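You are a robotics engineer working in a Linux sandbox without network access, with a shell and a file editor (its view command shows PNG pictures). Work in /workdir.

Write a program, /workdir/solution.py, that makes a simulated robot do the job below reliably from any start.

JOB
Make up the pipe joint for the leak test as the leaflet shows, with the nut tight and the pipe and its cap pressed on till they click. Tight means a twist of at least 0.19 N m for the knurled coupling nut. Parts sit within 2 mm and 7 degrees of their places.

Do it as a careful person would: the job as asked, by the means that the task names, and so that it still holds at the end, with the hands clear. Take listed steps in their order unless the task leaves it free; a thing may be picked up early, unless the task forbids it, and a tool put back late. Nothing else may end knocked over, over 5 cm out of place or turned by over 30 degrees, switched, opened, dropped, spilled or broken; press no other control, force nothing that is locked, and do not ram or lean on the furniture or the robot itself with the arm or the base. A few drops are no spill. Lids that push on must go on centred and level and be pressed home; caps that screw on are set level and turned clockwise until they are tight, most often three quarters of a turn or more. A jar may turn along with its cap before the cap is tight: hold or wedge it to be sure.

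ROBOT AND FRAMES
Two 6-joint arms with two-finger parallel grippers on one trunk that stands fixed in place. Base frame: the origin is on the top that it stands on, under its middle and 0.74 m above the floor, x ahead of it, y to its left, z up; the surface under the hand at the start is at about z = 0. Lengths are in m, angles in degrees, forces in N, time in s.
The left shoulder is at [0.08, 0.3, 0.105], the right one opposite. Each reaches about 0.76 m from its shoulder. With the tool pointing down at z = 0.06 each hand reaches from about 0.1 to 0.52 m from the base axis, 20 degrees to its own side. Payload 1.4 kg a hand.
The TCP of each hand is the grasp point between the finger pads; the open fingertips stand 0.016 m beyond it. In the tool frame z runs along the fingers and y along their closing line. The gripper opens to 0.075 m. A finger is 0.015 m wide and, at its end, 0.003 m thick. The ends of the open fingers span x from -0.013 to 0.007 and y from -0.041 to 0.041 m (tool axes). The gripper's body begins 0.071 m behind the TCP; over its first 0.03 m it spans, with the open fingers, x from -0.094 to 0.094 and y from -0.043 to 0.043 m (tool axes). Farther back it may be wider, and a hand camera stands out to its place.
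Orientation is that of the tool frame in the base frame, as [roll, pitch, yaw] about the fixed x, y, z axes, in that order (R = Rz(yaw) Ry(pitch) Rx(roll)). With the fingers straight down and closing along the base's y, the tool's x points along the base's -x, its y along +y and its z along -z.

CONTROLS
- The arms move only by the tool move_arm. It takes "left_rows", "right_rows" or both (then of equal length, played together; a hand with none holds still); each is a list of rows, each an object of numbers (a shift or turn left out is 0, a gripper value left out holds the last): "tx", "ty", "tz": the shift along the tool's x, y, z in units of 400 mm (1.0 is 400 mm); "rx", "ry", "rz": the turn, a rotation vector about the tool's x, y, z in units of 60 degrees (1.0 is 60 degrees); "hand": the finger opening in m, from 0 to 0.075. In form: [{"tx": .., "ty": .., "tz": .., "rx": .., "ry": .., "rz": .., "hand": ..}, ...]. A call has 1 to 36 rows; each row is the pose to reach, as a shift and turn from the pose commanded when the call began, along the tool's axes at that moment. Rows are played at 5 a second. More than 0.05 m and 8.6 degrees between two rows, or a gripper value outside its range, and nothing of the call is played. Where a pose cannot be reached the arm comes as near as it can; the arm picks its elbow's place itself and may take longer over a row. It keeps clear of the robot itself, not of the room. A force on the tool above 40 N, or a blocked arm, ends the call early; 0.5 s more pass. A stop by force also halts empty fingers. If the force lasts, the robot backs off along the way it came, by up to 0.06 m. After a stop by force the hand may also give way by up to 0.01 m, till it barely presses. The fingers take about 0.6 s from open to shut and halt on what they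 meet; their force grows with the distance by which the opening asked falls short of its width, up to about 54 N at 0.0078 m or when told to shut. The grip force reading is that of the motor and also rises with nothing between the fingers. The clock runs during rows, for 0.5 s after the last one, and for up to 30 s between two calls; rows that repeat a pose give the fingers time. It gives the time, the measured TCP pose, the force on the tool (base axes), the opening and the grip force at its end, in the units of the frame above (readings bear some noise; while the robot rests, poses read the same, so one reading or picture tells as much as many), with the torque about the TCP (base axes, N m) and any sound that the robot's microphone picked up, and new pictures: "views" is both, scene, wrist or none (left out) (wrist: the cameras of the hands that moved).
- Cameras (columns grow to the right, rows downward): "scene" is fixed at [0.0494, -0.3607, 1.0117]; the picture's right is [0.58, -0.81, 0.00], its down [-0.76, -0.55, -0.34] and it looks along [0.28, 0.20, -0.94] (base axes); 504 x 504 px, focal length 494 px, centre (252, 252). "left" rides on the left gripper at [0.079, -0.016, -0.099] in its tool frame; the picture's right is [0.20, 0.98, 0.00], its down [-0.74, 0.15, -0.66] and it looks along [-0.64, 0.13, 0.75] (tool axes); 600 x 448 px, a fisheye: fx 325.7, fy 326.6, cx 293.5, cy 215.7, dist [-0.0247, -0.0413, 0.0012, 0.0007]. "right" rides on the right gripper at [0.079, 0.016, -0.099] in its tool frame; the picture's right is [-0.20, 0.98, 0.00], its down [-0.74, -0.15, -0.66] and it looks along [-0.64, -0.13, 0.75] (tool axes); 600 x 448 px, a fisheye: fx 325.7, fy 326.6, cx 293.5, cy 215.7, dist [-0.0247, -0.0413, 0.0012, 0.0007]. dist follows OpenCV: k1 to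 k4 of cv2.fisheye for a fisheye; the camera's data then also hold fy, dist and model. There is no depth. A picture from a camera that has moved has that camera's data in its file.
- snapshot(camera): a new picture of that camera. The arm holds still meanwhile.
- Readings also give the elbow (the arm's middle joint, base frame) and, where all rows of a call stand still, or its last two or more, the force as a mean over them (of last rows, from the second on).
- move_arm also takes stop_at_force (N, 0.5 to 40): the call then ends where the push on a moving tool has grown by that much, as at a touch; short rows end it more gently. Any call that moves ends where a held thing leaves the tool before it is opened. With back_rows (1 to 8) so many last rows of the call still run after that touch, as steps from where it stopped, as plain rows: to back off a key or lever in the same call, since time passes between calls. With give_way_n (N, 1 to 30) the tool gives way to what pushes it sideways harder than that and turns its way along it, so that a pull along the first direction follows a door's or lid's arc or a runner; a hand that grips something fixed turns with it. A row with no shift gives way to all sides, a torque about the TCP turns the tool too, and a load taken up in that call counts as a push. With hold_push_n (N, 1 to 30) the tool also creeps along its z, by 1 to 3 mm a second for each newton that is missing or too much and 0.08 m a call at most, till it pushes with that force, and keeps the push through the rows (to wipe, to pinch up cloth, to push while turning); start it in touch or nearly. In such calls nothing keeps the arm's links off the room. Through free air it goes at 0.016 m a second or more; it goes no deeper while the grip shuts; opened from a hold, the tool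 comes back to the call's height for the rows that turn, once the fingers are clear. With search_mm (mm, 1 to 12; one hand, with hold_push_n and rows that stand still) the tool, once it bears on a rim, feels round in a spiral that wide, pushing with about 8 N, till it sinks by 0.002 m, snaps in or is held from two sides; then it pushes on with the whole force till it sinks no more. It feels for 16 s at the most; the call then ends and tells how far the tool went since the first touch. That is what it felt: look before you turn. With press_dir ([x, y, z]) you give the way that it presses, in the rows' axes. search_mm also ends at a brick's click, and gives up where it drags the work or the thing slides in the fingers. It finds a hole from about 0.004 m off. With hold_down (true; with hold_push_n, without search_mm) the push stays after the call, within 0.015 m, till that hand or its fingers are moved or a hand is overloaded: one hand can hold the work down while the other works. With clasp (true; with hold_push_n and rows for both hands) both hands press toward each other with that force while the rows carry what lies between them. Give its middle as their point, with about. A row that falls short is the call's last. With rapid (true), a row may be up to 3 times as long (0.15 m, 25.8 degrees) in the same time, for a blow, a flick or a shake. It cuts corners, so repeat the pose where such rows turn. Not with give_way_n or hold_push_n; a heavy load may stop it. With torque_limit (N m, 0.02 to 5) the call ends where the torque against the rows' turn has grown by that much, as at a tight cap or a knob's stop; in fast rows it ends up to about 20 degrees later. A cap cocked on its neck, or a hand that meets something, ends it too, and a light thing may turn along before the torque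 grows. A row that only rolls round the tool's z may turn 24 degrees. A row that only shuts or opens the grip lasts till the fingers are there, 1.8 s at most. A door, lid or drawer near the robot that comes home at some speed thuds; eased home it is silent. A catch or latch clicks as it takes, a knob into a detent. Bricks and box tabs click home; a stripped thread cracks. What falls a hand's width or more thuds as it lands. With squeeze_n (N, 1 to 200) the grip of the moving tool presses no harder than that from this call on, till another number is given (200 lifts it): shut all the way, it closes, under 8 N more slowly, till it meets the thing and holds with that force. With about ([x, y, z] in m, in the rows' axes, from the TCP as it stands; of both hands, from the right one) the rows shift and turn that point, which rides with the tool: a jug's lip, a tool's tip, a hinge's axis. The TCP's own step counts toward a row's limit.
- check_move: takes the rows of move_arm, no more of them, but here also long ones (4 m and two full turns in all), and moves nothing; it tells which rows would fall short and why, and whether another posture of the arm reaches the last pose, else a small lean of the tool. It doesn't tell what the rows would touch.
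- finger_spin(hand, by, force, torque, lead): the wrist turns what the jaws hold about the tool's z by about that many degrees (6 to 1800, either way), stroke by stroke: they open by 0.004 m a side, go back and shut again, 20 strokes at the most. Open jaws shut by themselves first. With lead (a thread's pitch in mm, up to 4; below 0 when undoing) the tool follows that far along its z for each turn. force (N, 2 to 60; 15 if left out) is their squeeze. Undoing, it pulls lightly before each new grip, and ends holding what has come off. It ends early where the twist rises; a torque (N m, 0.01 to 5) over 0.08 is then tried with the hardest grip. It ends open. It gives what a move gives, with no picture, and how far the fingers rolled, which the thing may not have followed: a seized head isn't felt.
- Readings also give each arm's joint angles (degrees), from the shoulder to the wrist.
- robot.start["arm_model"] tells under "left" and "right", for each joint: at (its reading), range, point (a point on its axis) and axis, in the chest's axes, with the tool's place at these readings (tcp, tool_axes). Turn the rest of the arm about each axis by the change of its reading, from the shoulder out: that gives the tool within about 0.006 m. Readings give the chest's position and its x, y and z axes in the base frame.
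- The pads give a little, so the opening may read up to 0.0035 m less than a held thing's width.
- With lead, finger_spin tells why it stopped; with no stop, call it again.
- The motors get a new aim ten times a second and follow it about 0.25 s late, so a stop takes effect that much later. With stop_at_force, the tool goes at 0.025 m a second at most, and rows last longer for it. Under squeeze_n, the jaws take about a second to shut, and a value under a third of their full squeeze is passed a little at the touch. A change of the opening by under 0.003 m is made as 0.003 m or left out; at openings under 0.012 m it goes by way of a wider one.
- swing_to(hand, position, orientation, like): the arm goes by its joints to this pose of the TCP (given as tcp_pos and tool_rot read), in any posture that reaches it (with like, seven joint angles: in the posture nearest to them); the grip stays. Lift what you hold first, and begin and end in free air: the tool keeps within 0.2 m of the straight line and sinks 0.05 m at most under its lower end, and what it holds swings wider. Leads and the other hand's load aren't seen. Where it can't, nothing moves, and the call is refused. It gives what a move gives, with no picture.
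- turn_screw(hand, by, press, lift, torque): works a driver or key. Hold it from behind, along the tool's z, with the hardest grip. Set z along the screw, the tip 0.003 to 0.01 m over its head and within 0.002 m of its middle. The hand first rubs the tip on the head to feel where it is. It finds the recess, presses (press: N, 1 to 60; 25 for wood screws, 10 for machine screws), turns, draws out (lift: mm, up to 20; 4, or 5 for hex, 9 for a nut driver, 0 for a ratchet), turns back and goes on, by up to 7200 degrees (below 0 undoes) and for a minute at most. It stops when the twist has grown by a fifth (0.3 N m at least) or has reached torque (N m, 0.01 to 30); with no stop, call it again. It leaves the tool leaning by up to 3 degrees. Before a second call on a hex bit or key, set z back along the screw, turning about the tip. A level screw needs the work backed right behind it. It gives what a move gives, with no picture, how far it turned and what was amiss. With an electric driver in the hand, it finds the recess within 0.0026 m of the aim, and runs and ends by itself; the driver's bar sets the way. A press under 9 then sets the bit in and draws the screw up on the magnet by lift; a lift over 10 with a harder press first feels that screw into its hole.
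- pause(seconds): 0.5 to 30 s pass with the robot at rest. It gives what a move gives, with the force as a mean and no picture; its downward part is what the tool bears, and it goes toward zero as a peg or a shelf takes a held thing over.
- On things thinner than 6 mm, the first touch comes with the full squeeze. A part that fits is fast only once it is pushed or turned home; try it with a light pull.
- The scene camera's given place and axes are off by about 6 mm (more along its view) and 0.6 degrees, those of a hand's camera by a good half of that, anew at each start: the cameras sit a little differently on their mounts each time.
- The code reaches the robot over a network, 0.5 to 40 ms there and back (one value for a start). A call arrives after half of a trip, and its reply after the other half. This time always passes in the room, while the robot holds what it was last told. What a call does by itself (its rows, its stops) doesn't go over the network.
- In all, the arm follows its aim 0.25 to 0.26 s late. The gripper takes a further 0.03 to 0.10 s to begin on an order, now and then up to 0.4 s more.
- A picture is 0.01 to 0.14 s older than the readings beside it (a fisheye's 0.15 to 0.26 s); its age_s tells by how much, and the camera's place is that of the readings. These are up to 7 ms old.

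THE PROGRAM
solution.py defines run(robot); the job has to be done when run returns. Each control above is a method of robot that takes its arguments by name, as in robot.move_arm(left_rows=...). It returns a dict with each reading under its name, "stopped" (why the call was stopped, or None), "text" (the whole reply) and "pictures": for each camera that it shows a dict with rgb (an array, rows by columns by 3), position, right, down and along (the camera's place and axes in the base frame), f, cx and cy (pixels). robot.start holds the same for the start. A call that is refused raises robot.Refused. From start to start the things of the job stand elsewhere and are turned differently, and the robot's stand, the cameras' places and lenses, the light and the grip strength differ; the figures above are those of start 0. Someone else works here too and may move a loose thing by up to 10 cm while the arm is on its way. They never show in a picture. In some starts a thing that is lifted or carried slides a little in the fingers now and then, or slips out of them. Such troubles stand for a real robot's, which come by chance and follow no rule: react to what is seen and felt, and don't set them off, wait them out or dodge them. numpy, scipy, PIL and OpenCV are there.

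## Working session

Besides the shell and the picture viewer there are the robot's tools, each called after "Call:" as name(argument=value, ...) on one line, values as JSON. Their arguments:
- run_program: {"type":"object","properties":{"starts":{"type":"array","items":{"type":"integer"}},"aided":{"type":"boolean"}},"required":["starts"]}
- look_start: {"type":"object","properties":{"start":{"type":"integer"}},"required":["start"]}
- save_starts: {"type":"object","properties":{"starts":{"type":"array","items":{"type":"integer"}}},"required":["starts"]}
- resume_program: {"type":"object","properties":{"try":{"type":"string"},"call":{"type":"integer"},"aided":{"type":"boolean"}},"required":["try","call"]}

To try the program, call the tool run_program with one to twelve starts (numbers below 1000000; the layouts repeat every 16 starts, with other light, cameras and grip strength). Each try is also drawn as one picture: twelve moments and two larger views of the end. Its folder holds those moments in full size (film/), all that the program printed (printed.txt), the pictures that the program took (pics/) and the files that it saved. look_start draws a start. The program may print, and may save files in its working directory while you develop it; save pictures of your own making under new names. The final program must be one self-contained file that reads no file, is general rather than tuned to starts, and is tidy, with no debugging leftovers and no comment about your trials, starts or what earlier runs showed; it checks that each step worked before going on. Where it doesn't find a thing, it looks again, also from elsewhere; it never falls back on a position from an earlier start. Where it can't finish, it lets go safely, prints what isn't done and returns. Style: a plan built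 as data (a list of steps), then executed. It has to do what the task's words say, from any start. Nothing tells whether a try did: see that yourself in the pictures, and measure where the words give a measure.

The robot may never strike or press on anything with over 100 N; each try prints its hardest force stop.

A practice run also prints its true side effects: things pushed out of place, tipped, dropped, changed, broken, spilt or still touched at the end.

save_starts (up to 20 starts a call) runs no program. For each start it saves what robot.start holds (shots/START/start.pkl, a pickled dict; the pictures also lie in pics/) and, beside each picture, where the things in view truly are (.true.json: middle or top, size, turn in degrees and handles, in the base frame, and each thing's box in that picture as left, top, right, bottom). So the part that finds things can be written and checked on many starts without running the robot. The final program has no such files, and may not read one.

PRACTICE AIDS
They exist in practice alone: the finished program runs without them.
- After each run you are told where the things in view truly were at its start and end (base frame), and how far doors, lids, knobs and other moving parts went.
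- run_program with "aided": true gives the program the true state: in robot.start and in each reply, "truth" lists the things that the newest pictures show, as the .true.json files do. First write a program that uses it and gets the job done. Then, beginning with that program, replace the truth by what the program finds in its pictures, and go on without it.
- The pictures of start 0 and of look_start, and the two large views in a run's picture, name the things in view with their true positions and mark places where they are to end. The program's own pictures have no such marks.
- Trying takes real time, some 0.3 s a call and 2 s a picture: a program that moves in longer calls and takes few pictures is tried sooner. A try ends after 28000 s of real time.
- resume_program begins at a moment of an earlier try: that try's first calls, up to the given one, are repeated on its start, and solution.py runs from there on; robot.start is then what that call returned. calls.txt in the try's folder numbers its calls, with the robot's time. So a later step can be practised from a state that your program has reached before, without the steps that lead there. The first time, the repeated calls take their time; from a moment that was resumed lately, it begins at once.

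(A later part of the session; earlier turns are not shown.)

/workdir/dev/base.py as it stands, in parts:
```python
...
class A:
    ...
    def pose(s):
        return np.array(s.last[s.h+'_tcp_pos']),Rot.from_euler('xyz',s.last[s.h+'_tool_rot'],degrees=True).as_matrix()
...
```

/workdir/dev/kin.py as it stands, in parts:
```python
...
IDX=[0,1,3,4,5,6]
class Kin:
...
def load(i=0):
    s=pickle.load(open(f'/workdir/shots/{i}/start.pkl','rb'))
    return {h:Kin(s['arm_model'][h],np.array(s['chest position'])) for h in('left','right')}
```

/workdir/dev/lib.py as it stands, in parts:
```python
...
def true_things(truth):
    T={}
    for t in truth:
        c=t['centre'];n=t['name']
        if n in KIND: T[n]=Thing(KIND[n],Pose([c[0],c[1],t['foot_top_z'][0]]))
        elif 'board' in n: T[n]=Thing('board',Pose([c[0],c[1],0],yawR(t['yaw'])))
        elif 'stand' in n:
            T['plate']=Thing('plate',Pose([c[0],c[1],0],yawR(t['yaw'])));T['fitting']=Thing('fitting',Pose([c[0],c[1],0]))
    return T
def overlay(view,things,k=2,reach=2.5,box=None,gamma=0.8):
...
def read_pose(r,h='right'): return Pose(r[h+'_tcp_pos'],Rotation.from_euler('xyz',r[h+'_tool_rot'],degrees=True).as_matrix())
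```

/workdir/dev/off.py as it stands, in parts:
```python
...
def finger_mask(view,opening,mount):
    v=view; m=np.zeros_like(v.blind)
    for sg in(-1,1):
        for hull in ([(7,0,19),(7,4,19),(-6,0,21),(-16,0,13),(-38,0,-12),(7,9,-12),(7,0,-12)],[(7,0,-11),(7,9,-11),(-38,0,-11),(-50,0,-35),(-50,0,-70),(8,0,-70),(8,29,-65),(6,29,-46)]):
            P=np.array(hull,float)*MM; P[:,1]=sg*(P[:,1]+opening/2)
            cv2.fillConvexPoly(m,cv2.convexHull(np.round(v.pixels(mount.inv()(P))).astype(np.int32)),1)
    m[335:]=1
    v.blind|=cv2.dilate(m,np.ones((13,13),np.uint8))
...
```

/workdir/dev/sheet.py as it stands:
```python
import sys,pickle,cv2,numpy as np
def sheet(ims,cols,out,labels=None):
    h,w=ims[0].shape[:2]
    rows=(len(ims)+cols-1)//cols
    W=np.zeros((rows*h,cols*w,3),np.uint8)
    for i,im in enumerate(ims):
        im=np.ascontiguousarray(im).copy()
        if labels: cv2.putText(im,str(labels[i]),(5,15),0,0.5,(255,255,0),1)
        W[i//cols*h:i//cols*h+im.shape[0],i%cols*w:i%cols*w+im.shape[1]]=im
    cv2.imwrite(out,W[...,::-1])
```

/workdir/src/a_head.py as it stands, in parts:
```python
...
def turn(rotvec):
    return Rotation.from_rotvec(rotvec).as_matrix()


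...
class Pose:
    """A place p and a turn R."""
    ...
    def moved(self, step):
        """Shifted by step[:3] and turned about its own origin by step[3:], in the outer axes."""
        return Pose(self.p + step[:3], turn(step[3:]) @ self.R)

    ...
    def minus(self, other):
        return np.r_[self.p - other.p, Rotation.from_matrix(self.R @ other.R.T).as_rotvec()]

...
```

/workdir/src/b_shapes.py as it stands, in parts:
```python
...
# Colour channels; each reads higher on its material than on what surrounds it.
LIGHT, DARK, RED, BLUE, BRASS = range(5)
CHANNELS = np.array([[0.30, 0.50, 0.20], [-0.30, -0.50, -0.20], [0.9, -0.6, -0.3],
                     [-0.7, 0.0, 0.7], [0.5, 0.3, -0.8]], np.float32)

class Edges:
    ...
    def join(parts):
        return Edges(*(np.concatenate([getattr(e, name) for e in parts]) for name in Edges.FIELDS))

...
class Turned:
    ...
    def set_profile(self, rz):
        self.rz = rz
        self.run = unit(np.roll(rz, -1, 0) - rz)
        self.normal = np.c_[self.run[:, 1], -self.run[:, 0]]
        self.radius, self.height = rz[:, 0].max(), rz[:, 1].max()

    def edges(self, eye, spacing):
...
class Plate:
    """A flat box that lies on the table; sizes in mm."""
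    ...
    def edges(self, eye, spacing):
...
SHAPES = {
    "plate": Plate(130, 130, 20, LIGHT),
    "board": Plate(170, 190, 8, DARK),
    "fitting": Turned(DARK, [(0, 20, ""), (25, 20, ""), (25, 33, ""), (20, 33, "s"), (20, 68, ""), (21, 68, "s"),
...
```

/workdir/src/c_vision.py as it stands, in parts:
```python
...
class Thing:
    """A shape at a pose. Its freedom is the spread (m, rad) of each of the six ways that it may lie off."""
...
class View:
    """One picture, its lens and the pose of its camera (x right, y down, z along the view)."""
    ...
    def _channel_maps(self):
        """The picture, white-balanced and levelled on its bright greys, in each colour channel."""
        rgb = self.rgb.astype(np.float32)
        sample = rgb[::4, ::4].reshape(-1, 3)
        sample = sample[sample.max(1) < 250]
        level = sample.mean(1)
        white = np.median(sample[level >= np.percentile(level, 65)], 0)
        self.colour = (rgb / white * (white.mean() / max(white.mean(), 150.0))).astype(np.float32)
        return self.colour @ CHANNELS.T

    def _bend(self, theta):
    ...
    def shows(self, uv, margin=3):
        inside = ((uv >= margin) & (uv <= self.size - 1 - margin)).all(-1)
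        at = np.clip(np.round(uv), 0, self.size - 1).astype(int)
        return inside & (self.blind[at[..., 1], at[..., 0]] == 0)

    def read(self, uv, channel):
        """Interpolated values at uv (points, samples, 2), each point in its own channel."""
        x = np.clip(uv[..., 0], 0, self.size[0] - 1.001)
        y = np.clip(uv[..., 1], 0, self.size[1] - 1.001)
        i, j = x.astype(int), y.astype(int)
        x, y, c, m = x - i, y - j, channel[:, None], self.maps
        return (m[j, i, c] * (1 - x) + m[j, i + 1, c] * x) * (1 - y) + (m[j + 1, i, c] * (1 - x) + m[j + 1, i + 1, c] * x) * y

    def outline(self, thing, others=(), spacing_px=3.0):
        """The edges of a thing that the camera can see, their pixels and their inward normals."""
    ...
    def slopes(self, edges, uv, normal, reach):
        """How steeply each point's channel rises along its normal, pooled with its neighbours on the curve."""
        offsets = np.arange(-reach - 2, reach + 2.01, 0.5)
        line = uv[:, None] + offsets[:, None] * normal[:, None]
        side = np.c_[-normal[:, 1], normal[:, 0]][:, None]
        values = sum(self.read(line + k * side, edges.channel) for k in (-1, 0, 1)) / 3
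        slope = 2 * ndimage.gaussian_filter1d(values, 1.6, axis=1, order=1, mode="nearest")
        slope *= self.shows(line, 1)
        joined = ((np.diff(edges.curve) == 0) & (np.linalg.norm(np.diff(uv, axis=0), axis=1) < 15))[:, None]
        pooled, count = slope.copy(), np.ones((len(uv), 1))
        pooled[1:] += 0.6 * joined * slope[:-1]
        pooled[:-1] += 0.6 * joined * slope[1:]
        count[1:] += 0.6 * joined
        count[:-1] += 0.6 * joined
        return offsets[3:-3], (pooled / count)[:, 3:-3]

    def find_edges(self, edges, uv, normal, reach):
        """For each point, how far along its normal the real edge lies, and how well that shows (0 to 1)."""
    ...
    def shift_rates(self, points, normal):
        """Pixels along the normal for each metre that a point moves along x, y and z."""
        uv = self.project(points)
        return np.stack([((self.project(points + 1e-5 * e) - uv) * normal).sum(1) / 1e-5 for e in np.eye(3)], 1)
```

```bash
cd /workdir/dev; cat > errm.py <<'E'
from lib import *
from kin import Kin,IDX
from scipy.optimize import least_squares
def joints(K,q):
    T=Pose();out=[]
    for i in range(6):
        out.append((T(K.pt[i]),T.R@K.ax[i]))
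        Ri=turn(K.ax[i]*np.radians(q[i]-K.at[i])); T=T@Pose(K.pt[i]-Ri@K.pt[i],Ri)
    return out,T@Pose(K.tcp,K.R)
def grav(J,tool):
    m=[(1,(J[1][0]+J[2][0])/2,1.5),(2,(J[2][0]+J[3][0])/2,1.0),(3,J[4][0],0.45),(4,J[5][0],0.4),(5,tool([-0.04,0,-0.09]),0.6)]
    return np.array([sum(np.cross(c-J[i][0],-9.81*w*UP)@J[i][1] for k,c,w in m if k>=i) for i in range(6)])
def data(run):
    st=int(run.split('start')[1])%16
    s=pickle.load(open(f'../shots/{st}/start.pkl','rb'));K=Kin(s['arm_model']['right'],np.array(s['chest position']))
    L=pickle.load(open(f'../runs/{run}/log.pkl','rb'));D=[]
    for i,q,p,R,H,_ in pickle.load(open(f'fit_{run}.pkl','rb')):
        if q<0.55 or (run=='004_start10' and 22<=i<=27): continue
        r=L[i][3];qq=np.array(r['right_joint angles'])[IDX];J,tool=joints(K,qq)
        qp=np.array(L[i-1][3]['right_joint angles'])[IDX]
        D.append(dict(i=i,J=J,tool=read_pose(r),rep=View(r['pictures']['right']).pose,cam=Pose(p,R),H=H,g=grav(J,tool),dir=np.clip((qq-qp)/0.5,-1,1),q=qq))
    return D
def pred(d,x):
    dl=np.radians(x[:6]+x[6:12]*d['g']+x[24:30]*d['dir']+x[30:36]*np.tanh(d['g']/0.1)); T=Pose(x[12:15]*MM,turn(np.radians(x[15:18])))
    for (p,a),e in zip(d['J'],dl):
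        R=turn(a*e);T=T@Pose(p-R@p,R)
    return T@d['rep']@Pose(x[18:21]*MM,turn(np.radians(x[21:24])))
def fit(D,sig,show=False):
    sig=np.array(sig,float);free=sig>0
    Ws=[np.linalg.cholesky(np.linalg.inv(np.linalg.inv(d['H'])*4+np.diag([.0005]*3+[.002]*3)**2)).T for d in D]
    def full(y): x=np.zeros(36);x[free]=y;return x
    def f(y):
        x=full(y);return np.r_[np.concatenate([W@pred(d,x).minus(d['cam']) for d,W in zip(D,Ws)]),y/sig[free]]
    r=least_squares(f,np.zeros(free.sum()),loss='soft_l1');x=full(r.x)
    E=np.array([pred(d,x).minus(d['cam']) for d in D])*[1e3,1e3,1e3,57.3,57.3,57.3]
    print('  cost %.0f'%r.cost,'rms',np.sqrt((E**2).mean(0)),'\n    off',x[:6],'sag',x[6:12],'base',x[12:18],'\n    mount',x[18:24],'dir',x[24:30],'play',x[30:])
    if show:
        for d,e in zip(D,E): print(d['i'],e,d['g'])
if __name__=='__main__':
  for run in ('003_start3','004_start1','004_start7','004_start10'):
    D=data(run);print(run,len(D))
    fit(D,[4]*6+[0]*6+[0]*6+[3]*3+[.4]*3+[0]*12)
    fit(D,[4]*6+[0,.5,.5,1,1,0]+[5]*3+[.5]*3+[3]*3+[.4]*3+[.3]*12)
E
python3 errm.py
```

```text
003_start3 18
  cost 181 rms [6.94 2.39 2.21 0.3  0.64 0.46] 
    off [-0.62  1.15 -0.2   0.22 -0.94  0.6 ] sag [0. 0. 0. 0. 0. 0.] base [0. 0. 0. 0. 0. 0.] 
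    mount [-3.92  3.72 -8.3  -0.17 -0.    0.15] dir [0. 0. 0. 0. 0. 0.] play [0. 0. 0. 0. 0. 0.]
  cost 98 rms [5.92 1.71 1.88 0.25 0.4  0.45] 
    off [ 0.08  0.85  1.6  -0.16 -0.72  1.54] sag [ 0.    0.03 -0.24  0.52 -0.1   0.  ] base [ 5.94 -1.22  2.02  0.13 -0.73  0.21] 
    mount [-6.2   1.06 -6.17 -0.19 -0.01  0.16] dir [-0.15 -0.13 -0.25 -0.09  0.   -0.08] play [-0.    0.    0.01  0.07 -0.09 -0.  ]
004_start1 33
  cost 577 rms [5.23 9.95 5.71 0.52 0.63 0.29] 
    off [-1.24  3.42 -2.23  2.34  1.15 -5.45] sag [0. 0. 0. 0. 0. 0.] base [0. 0. 0. 0. 0. 0.] 
    mount [ 3.27  9.11 -0.37  0.53 -0.38 -0.92] dir [0. 0. 0. 0. 0. 0.] play [0. 0. 0. 0. 0. 0.]
  cost 257 rms [6.73 2.1  2.39 0.46 0.55 0.27] 
    off [ 1.15  2.25  1.    2.93  2.31 -3.19] sag [ 0.    0.03 -0.12  0.69 -0.12  0.  ] base [24.09 -0.02  6.06  0.2  -1.13  0.33] 
    mount [-3.82 -2.78 -2.31 -0.98 -0.09 -0.02] dir [-0.07 -0.07  0.03  0.03  0.08  0.04] play [-0.    0.01  0.01  0.07 -0.1   0.  ]
004_start7 37
  cost 322 rms [6.67 2.81 2.02 0.25 0.4  0.19] 
    off [ 0.07  1.15 -0.36 -0.31  1.19 -0.11] sag [0. 0. 0. 0. 0. 0.] base [0. 0. 0. 0. 0. 0.] 
    mount [ 2.85  2.34 -4.62 -0.15 -0.2  -0.35] dir [0. 0. 0. 0. 0. 0.] play [0. 0. 0. 0. 0. 0.]
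  cost 224 rms [5.49 2.1  1.81 0.37 0.42 0.19] 
    off [ 1.02  1.91  1.14 -2.16  2.19  0.85] sag [ 0.    0.01  0.19 -0.26 -0.1   0.  ] base [ 5.77  0.57 17.24  0.34 -0.7   0.25] 
    mount [-0.92 -3.37 -1.34 -0.36  0.1   0.15] dir [-0.09 -0.29 -0.31 -0.19  0.09  0.02] play [ 0.   -0.33  0.01  0.05 -0.08  0.  ]
004_start10 31
  cost 581 rms [ 5.07 11.87  6.62  0.34  0.36  0.22] 
    off [-1.33  4.92 -2.47  1.78  0.59  0.87] sag [0. 0. 0. 0. 0. 0.] base [0. 0. 0. 0. 0. 0.] 
    mount [  1.05  13.78 -11.06   0.68  -0.23  -0.18] dir [0. 0. 0. 0. 0. 0.] play [0. 0. 0. 0. 0. 0.]
  cost 244 rms [6.35 2.77 2.58 0.5  0.44 0.22] 
    off [0.69 2.19 2.38 1.8  1.41 3.03] sag [ 0.    0.03 -0.    0.47 -0.13  0.  ] base [25.98 -1.44 18.89  0.35 -0.99  0.3 ] 
    mount [-3.17 -2.96 -5.17 -0.79  0.02  0.15] dir [-0.09 -0.09 -0.01  0.03 -0.03 -0.02] play [-0.    0.01  0.01  0.06 -0.11  0.  ]
```

```bash
cd /workdir/dev; sed -i "s/T\['plate'\]=Thing('plate',Pose(\[c\[0\],c\[1\],0\],yawR(t\['yaw'\])));T\['fitting'\]=Thing('fitting',Pose(\[c\[0\],c\[1\],0\]))/a=np.array([c[0],c[1],0])+yawR(t['yaw'])@[0,-0.013,0];T['plate']=Thing('plate',Pose(a,yawR(t['yaw'])));T['fitting']=Thing('fitting',Pose(a))/" lib.py; grep -c 0.013 lib.py; (python3 off.py 004_start1 003_start3 > o1.txt &  python3 off.py 004_start7 004_start10 >o2.txt; wait); python3 errm.py; python3 - <<'E'
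from off import *
run='004_start7'
L=pickle.load(open(f'../runs/{run}/log.pkl','rb'));ims=[]
for i,q,p,R,H,T in pickle.load(open(f'fit_{run}.pkl','rb')):
    if i not in (3,5,13,20,26,32): continue
    r=L[i][3];v=View(r['pictures']['right']);finger_mask(v,r['right_opening'],read_pose(r).inv()@v.pose);v.pose=Pose(p,R)
    ims.append(overlay(v,[Thing(k,Pose(a,b)) for k,a,b in T.values()],2,box=(100,0,500,220)))
sheet(ims,2,'/tmp/a.png')
E
```

```text
1
003_start3 18
  cost 105 rms [2.25 1.9  2.18 0.29 0.65 0.46] 
    off [-0.78  1.03 -0.72  0.87 -1.03  0.47] sag [0. 0. 0. 0. 0. 0.] base [0. 0. 0. 0. 0. 0.] 
    mount [-3.1   0.84 -7.29 -0.16  0.    0.13] dir [0. 0. 0. 0. 0. 0.] play [0. 0. 0. 0. 0. 0.]
  cost 29 rms [1.61 1.14 1.7  0.2  0.35 0.45] 
    off [-0.39  0.85  0.13  1.15 -1.01  1.16] sag [ 0.   -0.   -0.15  0.33 -0.11  0.  ] base [ 5.17 -2.04 -2.95 -0.06 -0.73  0.17] 
    mount [-3.22 -0.59 -5.65 -0.18 -0.01  0.13] dir [-0.2  -0.13 -0.19 -0.12 -0.04 -0.05] play [ 0.    0.    0.    0.05 -0.1  -0.  ]
004_start1 33
  cost 405 rms [3.41 7.23 4.16 0.77 0.88 0.28] 
    off [-2.21  2.07 -0.54  1.94 -0.97 -4.29] sag [0. 0. 0. 0. 0. 0.] base [0. 0. 0. 0. 0. 0.] 
    mount [ 4.29  7.82 -0.64  0.5  -0.43 -3.72] dir [0. 0. 0. 0. 0. 0.] play [0. 0. 0. 0. 0. 0.]
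  cost 55 rms [1.38 1.22 1.97 0.36 0.35 0.24] 
    off [ 0.19  0.99 -0.66  4.68  1.79 -4.02] sag [0.   0.04 0.05 0.24 0.05 0.  ] base [18.19  3.5  -6.51 -0.22 -1.23  0.34] 
    mount [-3.38 -0.09 -1.01 -0.59 -0.08 -0.  ] dir [-0.13 -0.02  0.03 -0.02 -0.01  0.02] play [ 0.    0.01 -0.    0.07  0.05  0.  ]
004_start7 37
  cost 112 rms [1.36 1.83 1.7  0.28 0.46 0.18] 
    off [-0.25  0.79 -0.56  0.61  0.59 -0.15] sag [0. 0. 0. 0. 0. 0.] base [0. 0. 0. 0. 0. 0.] 
    mount [ 4.17 -0.64 -2.73 -0.55 -0.34 -0.8 ] dir [0. 0. 0. 0. 0. 0.] play [0. 0. 0. 0. 0. 0.]
  cost 45 rms [1.02 0.95 1.33 0.3  0.25 0.17] 
    off [ 0.2   0.66 -0.88  1.51  1.38  0.22] sag [ 0.    0.01  0.07 -0.11  0.26  0.  ] base [ 3.21  1.14 -3.96  0.06 -0.63  0.16] 
    mount [ 2.49  0.22 -2.12 -0.74  0.03 -0.07] dir [-0.13 -0.03 -0.09 -0.14  0.02  0.03] play [-0.   -0.08 -0.    0.04  0.3   0.  ]
004_start10 31
  cost 434 rms [4.72 8.28 4.24 0.49 0.4  0.2 ] 
    off [-2.39  2.66 -1.39  3.24 -0.37  0.19] sag [0. 0. 0. 0. 0. 0.] base [0. 0. 0. 0. 0. 0.] 
    mount [ 7.11  6.9  -6.34  0.27 -0.46 -0.8 ] dir [0. 0. 0. 0. 0. 0.] play [0. 0. 0. 0. 0. 0.]
  cost 53 rms [1.31 1.25 2.1  0.37 0.3  0.21] 
    off [-0.11  0.75 -0.3   5.32  0.55  2.4 ] sag [0.   0.02 0.06 0.27 0.06 0.  ] base [22.65 -1.02 -4.65 -0.1  -0.94  0.27] 
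    mount [-0.14  1.51 -6.71 -0.57 -0.18 -0.12] dir [-0.15 -0.03  0.   -0.02 -0.02 -0.  ] play [ 0.    0.   -0.    0.06  0.06  0.  ]
```

View /tmp/a.png

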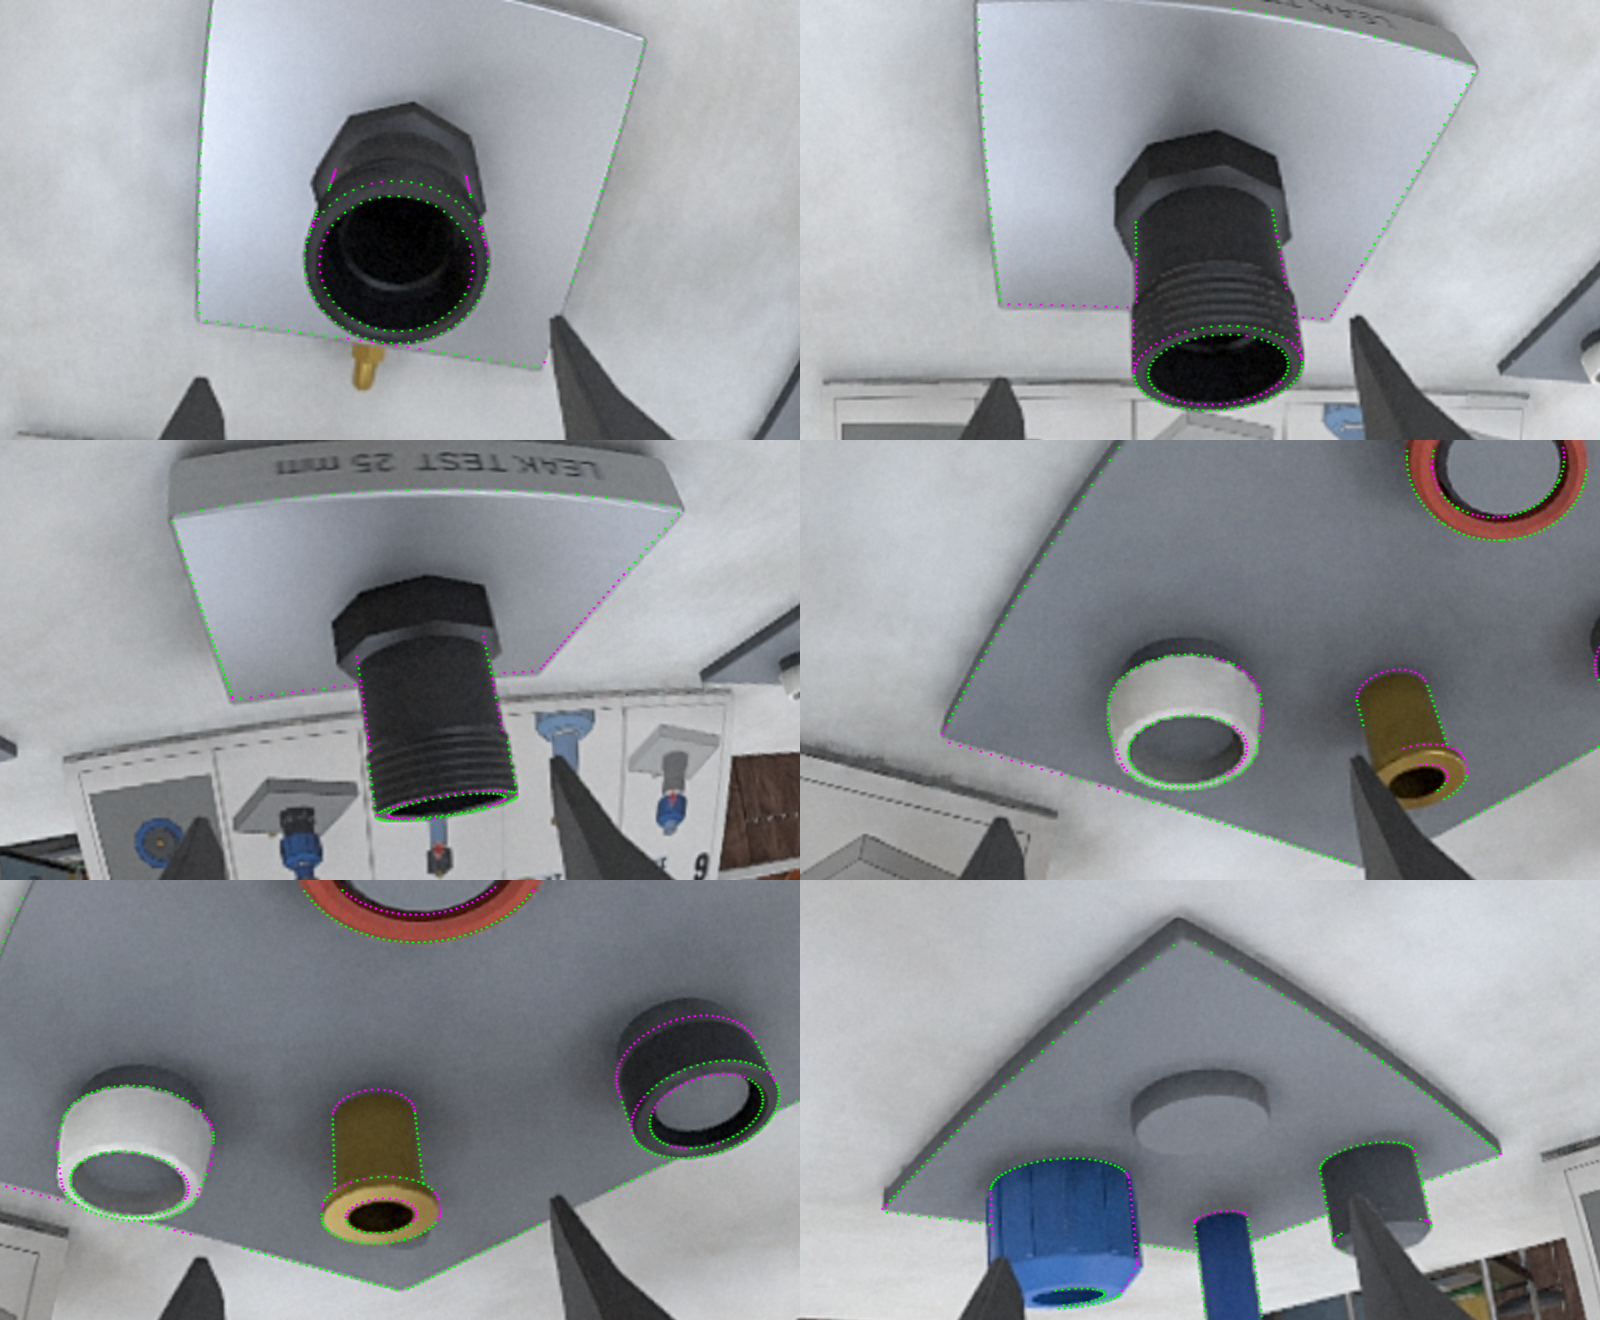

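```bash
cd /workdir/dev; cat > bundle.py <<'E'
from off import *
import scipy.sparse as sp, scipy.sparse.linalg as sl
GAMMA=float(sys.argv[1]); runs=sys.argv[2:]
pics=[];objs={}
for run in runs:
    L=pickle.load(open(f'../runs/{run}/log.pkl','rb'))
    for i,q,p,R,H,T in pickle.load(open(f'fit_{run}.pkl','rb')):
        if q<0.55 or (run=='004_start10' and 22<=i<=28) or (run=='003_start3' and i==74): continue
        r=L[i][3];v=View(r['pictures']['right']);finger_mask(v,r['right_opening'],read_pose(r).inv()@v.pose);v.pose=Pose(p,R)
        v.maps=((v.colour**GAMMA)@CHANNELS.T/GAMMA*1.0).astype(np.float16); v.colour=None
        th=[]
        for n,(k,a,b) in T.items():
            key=(run,n,tuple(a.round(4)))
            if key not in objs: objs[key]=Thing(k,Pose(a,b)); objs[key].p0=objs[key].pose; objs[key].key=key
            th.append(objs[key])
        pics.append((run,i,v,th))
idx={};prior=[]
def par(key,sig):
    if key not in idx: idx[key]=len(idx);prior.append(sig)
    return idx[key]
val={}
rz0={k:s.rz.copy() for k,s in SHAPES.items() if isinstance(s,Turned)}
FIX={('fitting',6,1)}
for it,reach in enumerate((3,3,2,2,2,2)):
    rows=[];cols=[];vals=[];rhs=[];n0=0;stat={}
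    for run,i,v,th in pics:
        for t in th:
            e,uv,n=v.outline(t,th)
            if len(e)<3: continue
            s,w=v.find_edges(e,uv,n,reach); G=v.shift_rates(e.point,n)
            w=w/(1+(s/(reach/3))**2)/0.5**2/4; sw=np.sqrt(w)
            if isinstance(t.shape,Plate): sw*=0.6
            st=stat.setdefault(t.kind,[]);st+=list(s[w>0.1])
            def add(key,sig,col,m=None):
                m=np.ones(len(s),bool) if m is None else m
                if m.any(): rows.append(n0+np.nonzero(m)[0]);cols.append(np.full(m.sum(),par(key,sig)));vals.append((col*sw)[m])
            Jc=-np.c_[G,np.cross(e.point-v.pose.p,G)]
            for k in range(6): add(('cam',run,i,k),1,Jc[:,k])
            ok=(t.key[0],'fitting',t.key[2]) if t.kind=='plate' else t.key
            for k in range(2): add(('obj',ok,k),0.0004,G[:,k])
            Gl=G@t.pose.R
            if isinstance(t.shape,Plate):
                add(('obj',t.key,5),0.005,np.cross(e.point-t.pose.p,G)[:,2])
                add(('geo',t.kind,'w'),0.002,(Gl*e.tag[:,3:]).sum(1)); add(('geo',t.kind,'h'),0.003 if t.kind=='plate' else 0.0001,G[:,2])
            else:
                gr=Gl[:,0]*np.cos(e.tag[:,2])+Gl[:,1]*np.sin(e.tag[:,2]); nv=len(t.shape.rz)
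                if t.kind=='seal':
                    j=e.tag[:,0].astype(int); a=(rz0['seal'][j]-[.015,.0025])/[.002,.0025]
                    add(('geo','seal','mid'),.002,gr);add(('geo','seal','w'),.002,gr*a[:,0]);add(('geo','seal','h'),.002,Gl[:,2]*a[:,1]);add(('geo','seal','z'),.002,Gl[:,2])
                else:
                  for j in range(nv):
                    c=(e.tag[:,0]==j)*(1-e.tag[:,1])+((e.tag[:,0]+1)%nv==j)*e.tag[:,1]
                    add(('geo',t.kind,j,0),0.002,gr*c,c>0); add(('geo',t.kind,j,1),0.0002 if (t.kind,j,1) in FIX else 0.002,Gl[:,2]*c,c>0)
            rhs.append(s*sw);n0+=len(s)
    A=sp.csr_matrix((np.concatenate(vals),(np.concatenate(rows),np.concatenate(cols))),shape=(n0,len(idx)));b=np.concatenate(rhs)
    P=1/np.array(prior)**2; x0=np.array([0 if k[0]=='cam' else val.get(k,0) for k in idx])
    Hh=(A.T@A).toarray()+np.diag(P); d=np.linalg.solve(Hh,A.T@b-P*x0)
    for k,j in idx.items(): val[k]=val.get(k,0)+d[j]
    for run,i,v,th in pics: v.pose=v.pose.moved(np.array([d[idx[('cam',run,i,k)]] for k in range(6)]))
    for key,t in objs.items():
        ok=(key[0],'fitting',key[2]) if t.kind=='plate' else key
        t.pose=t.p0.moved(np.array([val.get(('obj',ok,0),0),val.get(('obj',ok,1),0),0,0,0,val.get(('obj',key,5),0)]))
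    for k,s in SHAPES.items():
        if isinstance(s,Plate):
            s.half=s.half+d[idx[('geo',k,'w')]]; s.height+=d[idx[('geo',k,'h')]]
        elif k=='seal':
            a=(rz0[k]-[.015,.0025])/[.002,.0025]; g=lambda n:val[('geo',k,n)]
            s.set_profile(rz0[k]+[g('mid'),g('z')]+a*[g('w'),g('h')])
        else: s.set_profile(rz0[k]+np.array([[val.get(('geo',k,j,c),0) for c in(0,1)] for j in range(len(s.rz))]))
print({k:round(1.48*np.median(np.abs(x)),2) for k,x in stat.items()})
for k,s in SHAPES.items():
    if isinstance(s,Plate): print(k,s.half*2000,s.height*1000)
    elif k=='seal': print(k,[round(1000*val[('geo',k,n)],2) for n in('mid','w','h','z')])
    else: print(k,' '.join(f'({a*1000:.2f},{b*1000:.2f},{m})' for (a,b),m in zip(s.rz,s.marks)))
print('stand',[(k[0],(t.pose.p-t.p0.p)[:2]*1000) for k,t in objs.items() if t.kind=='fitting'])
for run in runs:
    old={x[0]:x for x in pickle.load(open(f'fit_{run}.pkl','rb'))}
    pickle.dump([(i,old[i][1],v.pose.p,v.pose.R,old[i][4],{t.key[1]:(t.kind,t.pose.p,t.pose.R) for t in th}) for r,i,v,th in pics if r==run],open(f'fitb{GAMMA}_{run}.pkl','wb'))
E
R="003_start3 004_start1 004_start7 004_start10"; export OMP_NUM_THREADS=1 OPENBLAS_NUM_THREADS=1; (python3 bundle.py 1 $R > o1.txt & python3 bundle.py 2.2 $R > o2.txt; wait); cat o1.txt o2.txt
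```

```text
{'plate': np.float64(0.19), 'fitting': np.float64(0.34), 'seal': np.float64(0.25), 'thrust ring': np.float64(0.24), 'grip ring': np.float64(0.17), 'liner': np.float64(0.21), 'board': np.float64(0.17), 'pipe': np.float64(0.23), 'nut': np.float64(0.22), 'cap': np.float64(0.2)}
plate [127.93 127.93] 21.67366383120801
board [169.08 189.08] 7.969764474133903
fitting (0.00,20.00,) (25.00,20.00,) (25.00,33.00,) (18.98,33.04,s) (20.27,67.99,) (21.58,68.02,s) (21.07,84.98,oc) (17.57,84.34,hc) (17.50,66.00,) (13.00,66.00,) (13.00,40.00,) (0.00,40.00,)
pipe (10.00,0.00,) (12.02,1.54,os) (12.01,120.19,o) (10.44,121.16,hc)
seal [np.float64(-0.22), np.float64(0.07), np.float64(0.08), np.float64(0.73)]
thrust ring (13.00,0.00,) (16.60,0.97,os) (16.82,11.76,oc) (12.94,11.35,hc)
grip ring (13.00,0.00,) (17.24,0.55,os) (17.23,4.00,os) (15.41,13.43,o) (12.54,13.34,hc)
liner (7.50,0.00,) (9.20,1.32,os) (9.48,25.00,) (11.70,24.93,os) (11.97,27.23,o) (6.83,27.38,hc)
nut (21.50,0.00,) (27.21,1.34,os) (27.62,33.37,os) (19.74,42.47,o) (13.16,42.59,hc) (13.30,38.00,) (21.50,28.00,)
cap (13.00,0.00,) (19.16,0.43,os) (19.45,31.46,oc) (16.49,34.00,o) (4.69,35.02,bns) (4.09,45.32,on) (0.00,46.00,) (0.00,28.00,) (13.00,28.00,)
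stand [('003_start3', array([0., 0.])), ('004_start1', array([-0.06, -0.06])), ('004_start7', array([-0.06,  0.01])), ('004_start10', array([0.03, 0.  ]))]
{'plate': np.float64(0.17), 'fitting': np.float64(0.31), 'seal': np.float64(0.47), 'thrust ring': np.float64(0.27), 'grip ring': np.float64(0.16), 'liner': np.float64(0.29), 'board': np.float64(0.17), 'pipe': np.float64(0.31), 'nut': np.float64(0.26), 'cap': np.float64(0.17)}
plate [128.02 128.02] 21.38520600315069
board [169. 189.] 7.9608800924930545
fitting (0.00,20.00,) (25.00,20.00,) (25.00,33.00,) (19.22,33.04,s) (20.97,67.95,) (21.69,68.02,s) (21.23,84.98,oc) (17.85,84.60,hc) (17.50,66.00,) (13.00,66.00,) (13.00,40.00,) (0.00,40.00,)
pipe (10.00,0.00,) (13.16,0.64,os) (12.98,120.25,o) (11.17,120.92,hc)
seal [np.float64(-0.11), np.float64(-0.31), np.float64(-0.85), np.float64(1.41)]
thrust ring (13.00,0.00,) (16.75,0.82,os) (16.85,11.84,oc) (13.05,11.39,hc)
grip ring (13.00,0.00,) (17.19,0.46,os) (17.12,4.17,os) (15.26,13.29,o) (12.70,13.15,hc)
liner (7.50,0.00,) (9.72,0.92,os) (10.06,24.99,) (12.17,26.99,os) (11.88,27.70,o) (7.18,27.35,hc)
nut (21.50,0.00,) (26.84,0.68,os) (27.08,34.35,os) (19.29,42.83,o) (13.48,42.44,hc) (13.30,38.00,) (21.50,28.00,)
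cap (13.00,0.00,) (19.34,0.26,os) (19.48,31.47,oc) (16.42,34.13,o) (5.74,34.77,bns) (3.35,46.76,on) (0.00,46.00,) (0.00,28.00,) (13.00,28.00,)
stand [('003_start3', array([0., 0.])), ('004_start1', array([-0.05, -0.03])), ('004_start7', array([-0.04, -0.07])), ('004_start10', array([0.03, 0.08]))]
```

```bash
cd /workdir/dev; python3 - <<'E'
from off import *
from scipy.ndimage import map_coordinates
np.set_printoptions(precision=0,suppress=True,linewidth=200)
for run in ('003_start3','004_start1','004_start7','004_start10'):
    L=pickle.load(open(f'../runs/{run}/log.pkl','rb'))
    for i,q,p,R,H,T in pickle.load(open(f'fitb1.0_{run}.pkl','rb')):
        if i!=(70 if '003' in run else 36): continue
        v=View(L[i][3]['pictures']['right']);v.pose=Pose(p,R)
        t=Thing('pipe',Pose(*T['marked pipe'][1:]))
        e,uv,n=v.outline(t)
        offs=np.arange(-5,5.1,1.); fine=np.arange(-6,6.01,.1)
        res=[]
        for c in (6,7):
            m=(e.curve==c)&(e.point[:,2]>0.08)&(e.point[:,2]<0.115)
            def prof(o):
                line=uv[m][:,None]+o[:,None]*n[m][:,None]
                return np.array([map_coordinates(v.rgb[...,k].astype(float),[line[...,1],line[...,0]],order=3).mean(0) for k in range(3)])
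            if c==6: print(run,m.sum(),'mm/px',round(np.linalg.norm(e.point[m].mean(0)-p)/.3257,3)); print(prof(offs))
            P=prof(fine)/255;row=[]
            for g in (1,1.5,2.2):
                for w in ([-1,0,0],[0,-1,0],[-.3,-.59,-.11],[-1,0,1]):
                    d=ndimage.gaussian_filter1d(np.array(w)@np.maximum(P,0)**g,8,order=1,mode='nearest'); row.append(fine[d.argmax()])
            res.append(row)
        print('  inward bias R,G,Y,B-R at gamma 1|1.5|2.2',[round(x,2) for x in np.mean(res,0).tolist()])
E
```

```text
003_start3 16 mm/px 0.516
[[201. 201. 201. 203. 198. 169. 117.  82.  68.  60.  54.]
 [206. 206. 206. 208. 205. 179. 132. 102.  92.  87.  83.]
 [195. 195. 196. 199. 202. 188. 159. 143. 142. 142. 141.]]
  inward bias R,G,Y,B-R at gamma 1|1.5|2.2 [0.6, 0.6, 0.6, 0.8, 0.4, 0.5, 0.5, 0.2, 0.25, 0.3, 0.3, -0.35]
004_start1 15 mm/px 0.532
[[159. 159. 160. 161. 159. 138.  96.  63.  50.  43.  39.]
 [157. 157. 157. 159. 158. 141. 104.  75.  65.  61.  59.]
 [159. 159. 159. 161. 164. 155. 130. 112. 109. 109. 108.]]
  inward bias R,G,Y,B-R at gamma 1|1.5|2.2 [0.7, 0.7, 0.7, 0.9, 0.55, 0.5, 0.55, 0.25, 0.35, 0.4, 0.4, -0.45]
004_start7 15 mm/px 0.52
[[173. 173. 173. 173. 175. 156. 105.  69.  57.  50.  45.]
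 [175. 175. 175. 176. 178. 161. 115.  82.  73.  68.  64.]
 [178. 177. 177. 178. 184. 175. 140. 118. 115. 113. 112.]]
  inward bias R,G,Y,B-R at gamma 1|1.5|2.2 [0.7, 0.7, 0.7, 0.8, 0.55, 0.55, 0.55, 0.15, 0.4, 0.4, 0.4, -0.45]
004_start10 14 mm/px 0.542
[[198. 197. 197. 198. 195. 170. 122.  85.  69.  60.  53.]
 [198. 198. 198. 198. 197. 175. 132. 101.  88.  83.  79.]
 [188. 187. 187. 189. 192. 181. 154. 136. 132. 131. 130.]]
  inward bias R,G,Y,B-R at gamma 1|1.5|2.2 [0.7, 0.65, 0.65, 0.9, 0.55, 0.55, 0.55, 0.3, 0.3, 0.35, 0.35, -0.25]
```

```bash
cd /workdir/dev; python3 - <<'E'
import re
f='../src/c_vision.py';s=open(f).read()
s=s.replace("""        return self.colour @ CHANNELS.T
""","""        return np.stack([self.colour ** g @ w for w, g in zip(CHANNELS, GAMMAS)], -1)
""")
s=s.replace("""        slope *= self.shows(line, 1)
""","""        gamma = GAMMAS[edges.channel]
        light = self.read(line[:, ::2], np.full(len(uv), LIGHT)).mean(1) ** (1 / GAMMAS[LIGHT])
        slope *= self.shows(line, 1) / (gamma * np.maximum(light, 0.15) ** (gamma - 1))[:, None]
        slope[edges.channel == EITHER] = np.abs(slope[edges.channel == EITHER])
""")
open(f,'w').write(s)
f='../src/b_shapes.py';s=open(f).read()
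s=s.replace("LIGHT, DARK, RED, BLUE, BRASS = range(5)","LIGHT, DARK, RED, BLUE, BRASS, EITHER = range(6)")
s=s.replace("[0.5, 0.3, -0.8]], np.float32)","[0.5, 0.3, -0.8], [0.30, 0.50, 0.20]], np.float32)\nGAMMAS = np.array([2.1, 2.1, 1.6, 1.6, 1.6, 2.1], np.float32)")
s=s.replace("Plate(130, 130, 20, LIGHT)","Plate(128, 128, 21.4, LIGHT)").replace("Plate(170, 190, 8, DARK)","Plate(169, 189, 7.6, DARK)")
open(f,'w').write(s)
f='bundle.py';s=open(f).read()
s=s.replace("v.maps=((v.colour**GAMMA)@CHANNELS.T/GAMMA*1.0).astype(np.float16)","v.maps=v.maps.astype(np.float16)")
s=s.replace("0.003 if t.kind=='plate' else 0.0001","0.003").replace("FIX={('fitting',6,1)}","FIX={('fitting',6,1),('nut',3,1),('grip ring',3,1),('thrust ring',2,1),('liner',4,1)}").replace("0.0002 if (t","0.00003 if (t")
open(f,'w').write(s)
f='errm.py';s=open(f).read()
s=s.replace("f'fit_{run}.pkl'","f'fitb1.0_{run}.pkl'").replace("[5]*3+[.5]*3+[3]*3+[.4]*3+[.3]*12)","[15]*3+[.5]*3+[3]*3+[.4]*3+[.3]*12,show=run=='004_start1')").replace("fit(D,[4]*6+[0]*6+[0]*6+","fit(D,[4]*6+[0]*6+[15]*3+[0]*3+").replace("print(d['i'],e,d['g'])","print(d['i'],e,d['q'].round())")
open(f,'w').write(s)
E
R="003_start3 004_start1 004_start7 004_start10"; python3 bundle.py 1 $R; python3 errm.py
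```

```text
{'plate': np.float64(0.2), 'fitting': np.float64(0.44), 'seal': np.float64(0.41), 'thrust ring': np.float64(0.33), 'grip ring': np.float64(0.16), 'liner': np.float64(0.21), 'board': np.float64(0.19), 'pipe': np.float64(0.23), 'nut': np.float64(0.2), 'cap': np.float64(0.18)}
plate [128.05 128.05] 21.712446362301677
board [168.99 188.99] 7.8017409362811545
fitting (0.00,20.00,) (25.00,20.00,) (25.00,33.00,) (19.08,33.04,s) (20.48,67.98,) (21.80,68.02,s) (21.25,85.00,oc) (17.97,84.29,hc) (17.50,66.00,) (13.00,66.00,) (13.00,40.00,) (0.00,40.00,)
pipe (10.00,0.00,) (12.69,0.75,os) (12.61,119.97,o) (11.01,120.72,hc)
seal [np.float64(-0.13), np.float64(-0.15), np.float64(-0.01), np.float64(0.62)]
thrust ring (13.00,0.00,) (16.69,0.99,os) (16.81,11.94,oc) (13.10,11.43,hc)
grip ring (13.00,0.00,) (17.21,0.29,os) (17.17,3.61,os) (15.35,13.02,o) (12.69,12.97,hc)
liner (7.50,0.00,) (9.48,0.87,os) (9.86,25.00,) (11.31,24.17,os) (12.14,27.03,o) (7.16,27.11,hc)
nut (21.50,0.00,) (27.09,0.57,os) (27.28,33.64,os) (19.83,42.01,o) (13.47,42.09,hc) (13.30,38.00,) (21.50,28.00,)
cap (13.00,0.00,) (19.32,-0.05,os) (19.47,31.18,oc) (16.40,33.81,o) (5.19,34.47,bns) (4.03,45.33,on) (0.00,46.00,) (0.00,28.00,) (13.00,28.00,)
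stand [('003_start3', array([0., 0.])), ('004_start1', array([-0.11, -0.05])), ('004_start7', array([-0.1 , -0.01])), ('004_start10', array([-0.02,  0.09]))]
003_start3 17
  cost 48 rms [2.6  0.67 1.62 0.34 0.76 0.26] 
    off [-0.33  0.74 -2.    2.68 -0.87  0.86] sag [0. 0. 0. 0. 0. 0.] base [ 5.44 -3.04 -5.64  0.    0.    0.  ] 
    mount [-0.75 -0.51 -5.5  -0.15  0.    0.05] dir [0. 0. 0. 0. 0. 0.] play [0. 0. 0. 0. 0. 0.]
  cost 18 rms [1.59 0.46 0.84 0.13 0.33 0.23] 
    off [-0.28 -0.27 -0.9   1.61 -1.06  1.06] sag [ 0.    0.07  0.09  0.25 -0.01  0.  ] base [ 5.88 -1.91 -4.47 -0.02 -0.74  0.02] 
    mount [-2.36  0.88 -2.13 -0.09 -0.02  0.1 ] dir [-0.22 -0.14 -0.17 -0.11 -0.04 -0.12] play [ 0.   -0.   -0.    0.05 -0.01  0.  ]
004_start1 33
  cost 99 rms [3.27 1.3  2.01 0.49 1.12 0.19] 
    off [ 0.37  1.43 -0.78  5.08  1.67 -4.38] sag [0. 0. 0. 0. 0. 0.] base [18.53  4.77 -2.15  0.    0.    0.  ] 
    mount [-1.84 -0.2  -3.26 -1.2  -0.49 -0.3 ] dir [0. 0. 0. 0. 0. 0.] play [0. 0. 0. 0. 0. 0.]
  cost 28 rms [1.62 0.76 1.26 0.13 0.62 0.16] 
    off [ 0.54  0.48 -0.34  3.98  1.87 -3.96] sag [0.   0.06 0.11 0.55 0.12 0.  ] base [19.69  3.78 -4.95 -0.25 -1.36  0.08] 
    mount [-3.79 -0.09  1.08 -0.2  -0.01  0.07] dir [-0.14 -0.03 -0.   -0.02 -0.04 -0.02] play [ 0.    0.   -0.    0.07  0.12  0.  ]
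1 [ 4.54  0.49  2.69 -0.19  1.24  0.15] [18. -7. 95. 76. 90.  0.]
2 [ 3.31  0.37  1.57 -0.1   0.94  0.08] [18.  3. 95. 72. 90.  0.]
3 [-0.65 -1.24  0.55  0.14  0.19  0.06] [17. 24. 76. 80. 90. -0.]
4 [ 1.6  -0.24  1.39 -0.05  0.87  0.1 ] [ 18.   1. 106.  49.  90.   0.]
5 [ 1.61 -0.08  2.88 -0.06  1.03 -0.12] [ 17.  -8. 117.  47.  90.   0.]
6 [ 1.54 -0.18  0.57 -0.11  0.67  0.03] [ 17.  -0. 107.  47.  90.   0.]
7 [ 1.26 -0.22  1.16  0.01  0.73  0.13] [ 21.   0. 106.  48.  91.   3.]
8 [ 1.65 -0.34  1.1  -0.07  0.86  0.18] [ 18.   1. 106.  49.  91.   0.]
9 [ 1.96 -0.43  1.64 -0.05  1.13  0.37] [ 14.   1. 106.  49.  89.  -4.]
10 [ 1.62 -0.01  1.41 -0.02  0.88  0.2 ] [ 17.   1. 106.  49.  89.  -0.]
11 [ 0.58  0.61 -0.17 -0.14  0.12  0.09] [ 19.  13.  89.  70.  83. -47.]
12 [-0.78 -0.52 -1.2  -0.01 -0.28  0.42] [16. 14. 87. 72. 97. 47.]
13 [ 0.29 -2.74 -2.4   0.42 -0.84  0.25] [ 18. -40. 148.  23.  92.   1.]
14 [ 3.21  0.66  2.36 -0.15  1.14  0.02] [ 17.  -7. 106.  60.  90.  -0.]
15 [ 0.87  1.69  0.54 -0.15  0.11 -0.02] [48. 27. 67. 71. 90.  0.]
16 [-0.5  -0.12  0.06  0.14 -0.01 -0.01] [50. 29. 79. 57. 90.  0.]
17 [-0.71  0.31 -0.33  0.11 -0.14  0.1 ] [50. 31. 80. 49. 90. -0.]
18 [-0.16 -0.57  0.5  -0.12 -0.11 -0.1 ] [ 50.   9. 119.   8.  90.   0.]
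19 [-0.83  0.09 -0.24 -0.06 -0.09 -0.11] [42. 38. 66. 55. 89. -1.]
20 [-0.13 -0.25 -0.53  0.03 -0.1  -0.06] [42. 42. 63. 50. 90.  0.]
22 [ 0.45  0.34  0.66 -0.09  0.07 -0.13] [55. 44. 55. 65. 90. -0.]
23 [-0.22  1.1   0.02  0.03  0.03  0.06] [55. 49. 49. 62. 90.  0.]
25 [ 0.11  0.15  0.48 -0.1   0.1  -0.05] [50. 40. 62. 52. 89. -0.]
28 [ 0.4   0.3  -0.11 -0.08  0.04 -0.11] [49. 25. 67. 72. 90. -0.]
29 [ 3.28 -0.06  1.58 -0.05  1.03  0.27] [18. -4. 95. 69. 90.  0.]
30 [-0.09  0.49 -0.63 -0.04 -0.15 -0.06] [-31.  -4.  98.  71.  90.  -0.]
31 [ 0.2   0.57 -0.73 -0.01 -0.18 -0.06] [-31.  -8. 118.  51.  90.   0.]
32 [-0.11  0.38  0.31  0.2  -0.01 -0.08] [-31. -26. 142.  24.  90.   0.]
33 [ 0.15  0.36  0.51  0.09 -0.13 -0.02] [-23.   4. 110.  58.  97.  38.]
34 [ 0.37  0.56  0.53 -0.18 -0.1   0.09] [-39.   5. 109.  59.  84. -38.]
35 [ 0.3   1.11 -0.57 -0.2  -0.16 -0.33] [-32.   3.  93.  69.  89.  -0.]
36 [-0.08 -0.82 -1.04 -0.1  -0.04 -0.01] [-32.  23.  68.  64.  90.   0.]
37 [ 3.42  0.36  2.15 -0.22  1.12 -0.08] [17. -5. 97. 68. 90. -0.]
004_start7 37
  cost 86 rms [2.71 1.01 1.84 0.34 0.98 0.15] 
    off [ 0.28  0.45 -0.12  0.97  1.28  0.06] sag [0. 0. 0. 0. 0. 0.] base [3.63 1.45 0.67 0.   0.   0.  ] 
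    mount [ 3.07 -1.04 -1.7  -0.71 -0.13 -0.26] dir [0. 0. 0. 0. 0. 0.] play [0. 0. 0. 0. 0. 0.]
  cost 37 rms [1.75 0.51 1.25 0.14 0.62 0.11] 
    off [ 0.36 -0.28 -0.67  0.84  1.36  0.19] sag [0.   0.07 0.15 0.32 0.24 0.  ] base [ 3.93  1.39 -1.38  0.09 -0.72  0.03] 
    mount [ 2.59 -0.9   1.17 -0.36 -0.04 -0.13] dir [-0.14 -0.07 -0.1  -0.13  0.01 -0.01] play [-0.   -0.03 -0.    0.02  0.26 -0.  ]
004_start10 30
  cost 69 rms [2.68 1.2  1.56 0.36 0.87 0.19] 
    off [ 0.15  0.69 -0.01  5.55  0.5   2.42] sag [0. 0. 0. 0. 0. 0.] base [23.89 -0.45 -1.88  0.    0.    0.  ] 
    mount [ 0.59  0.94 -8.03 -0.98 -0.37 -0.32] dir [0. 0. 0. 0. 0. 0.] play [0. 0. 0. 0. 0. 0.]
  cost 30 rms [1.64 0.85 1.17 0.15 0.57 0.17] 
    off [0.12 0.16 0.04 4.69 0.57 2.47] sag [0.   0.06 0.09 0.67 0.14 0.  ] base [23.78 -0.82 -2.26 -0.05 -1.03  0.07] 
    mount [ 0.07  0.5  -4.01 -0.34 -0.21 -0.16] dir [-0.15 -0.04 -0.02 -0.03 -0.03 -0.03] play [-0.    0.    0.    0.06  0.14  0.  ]
```

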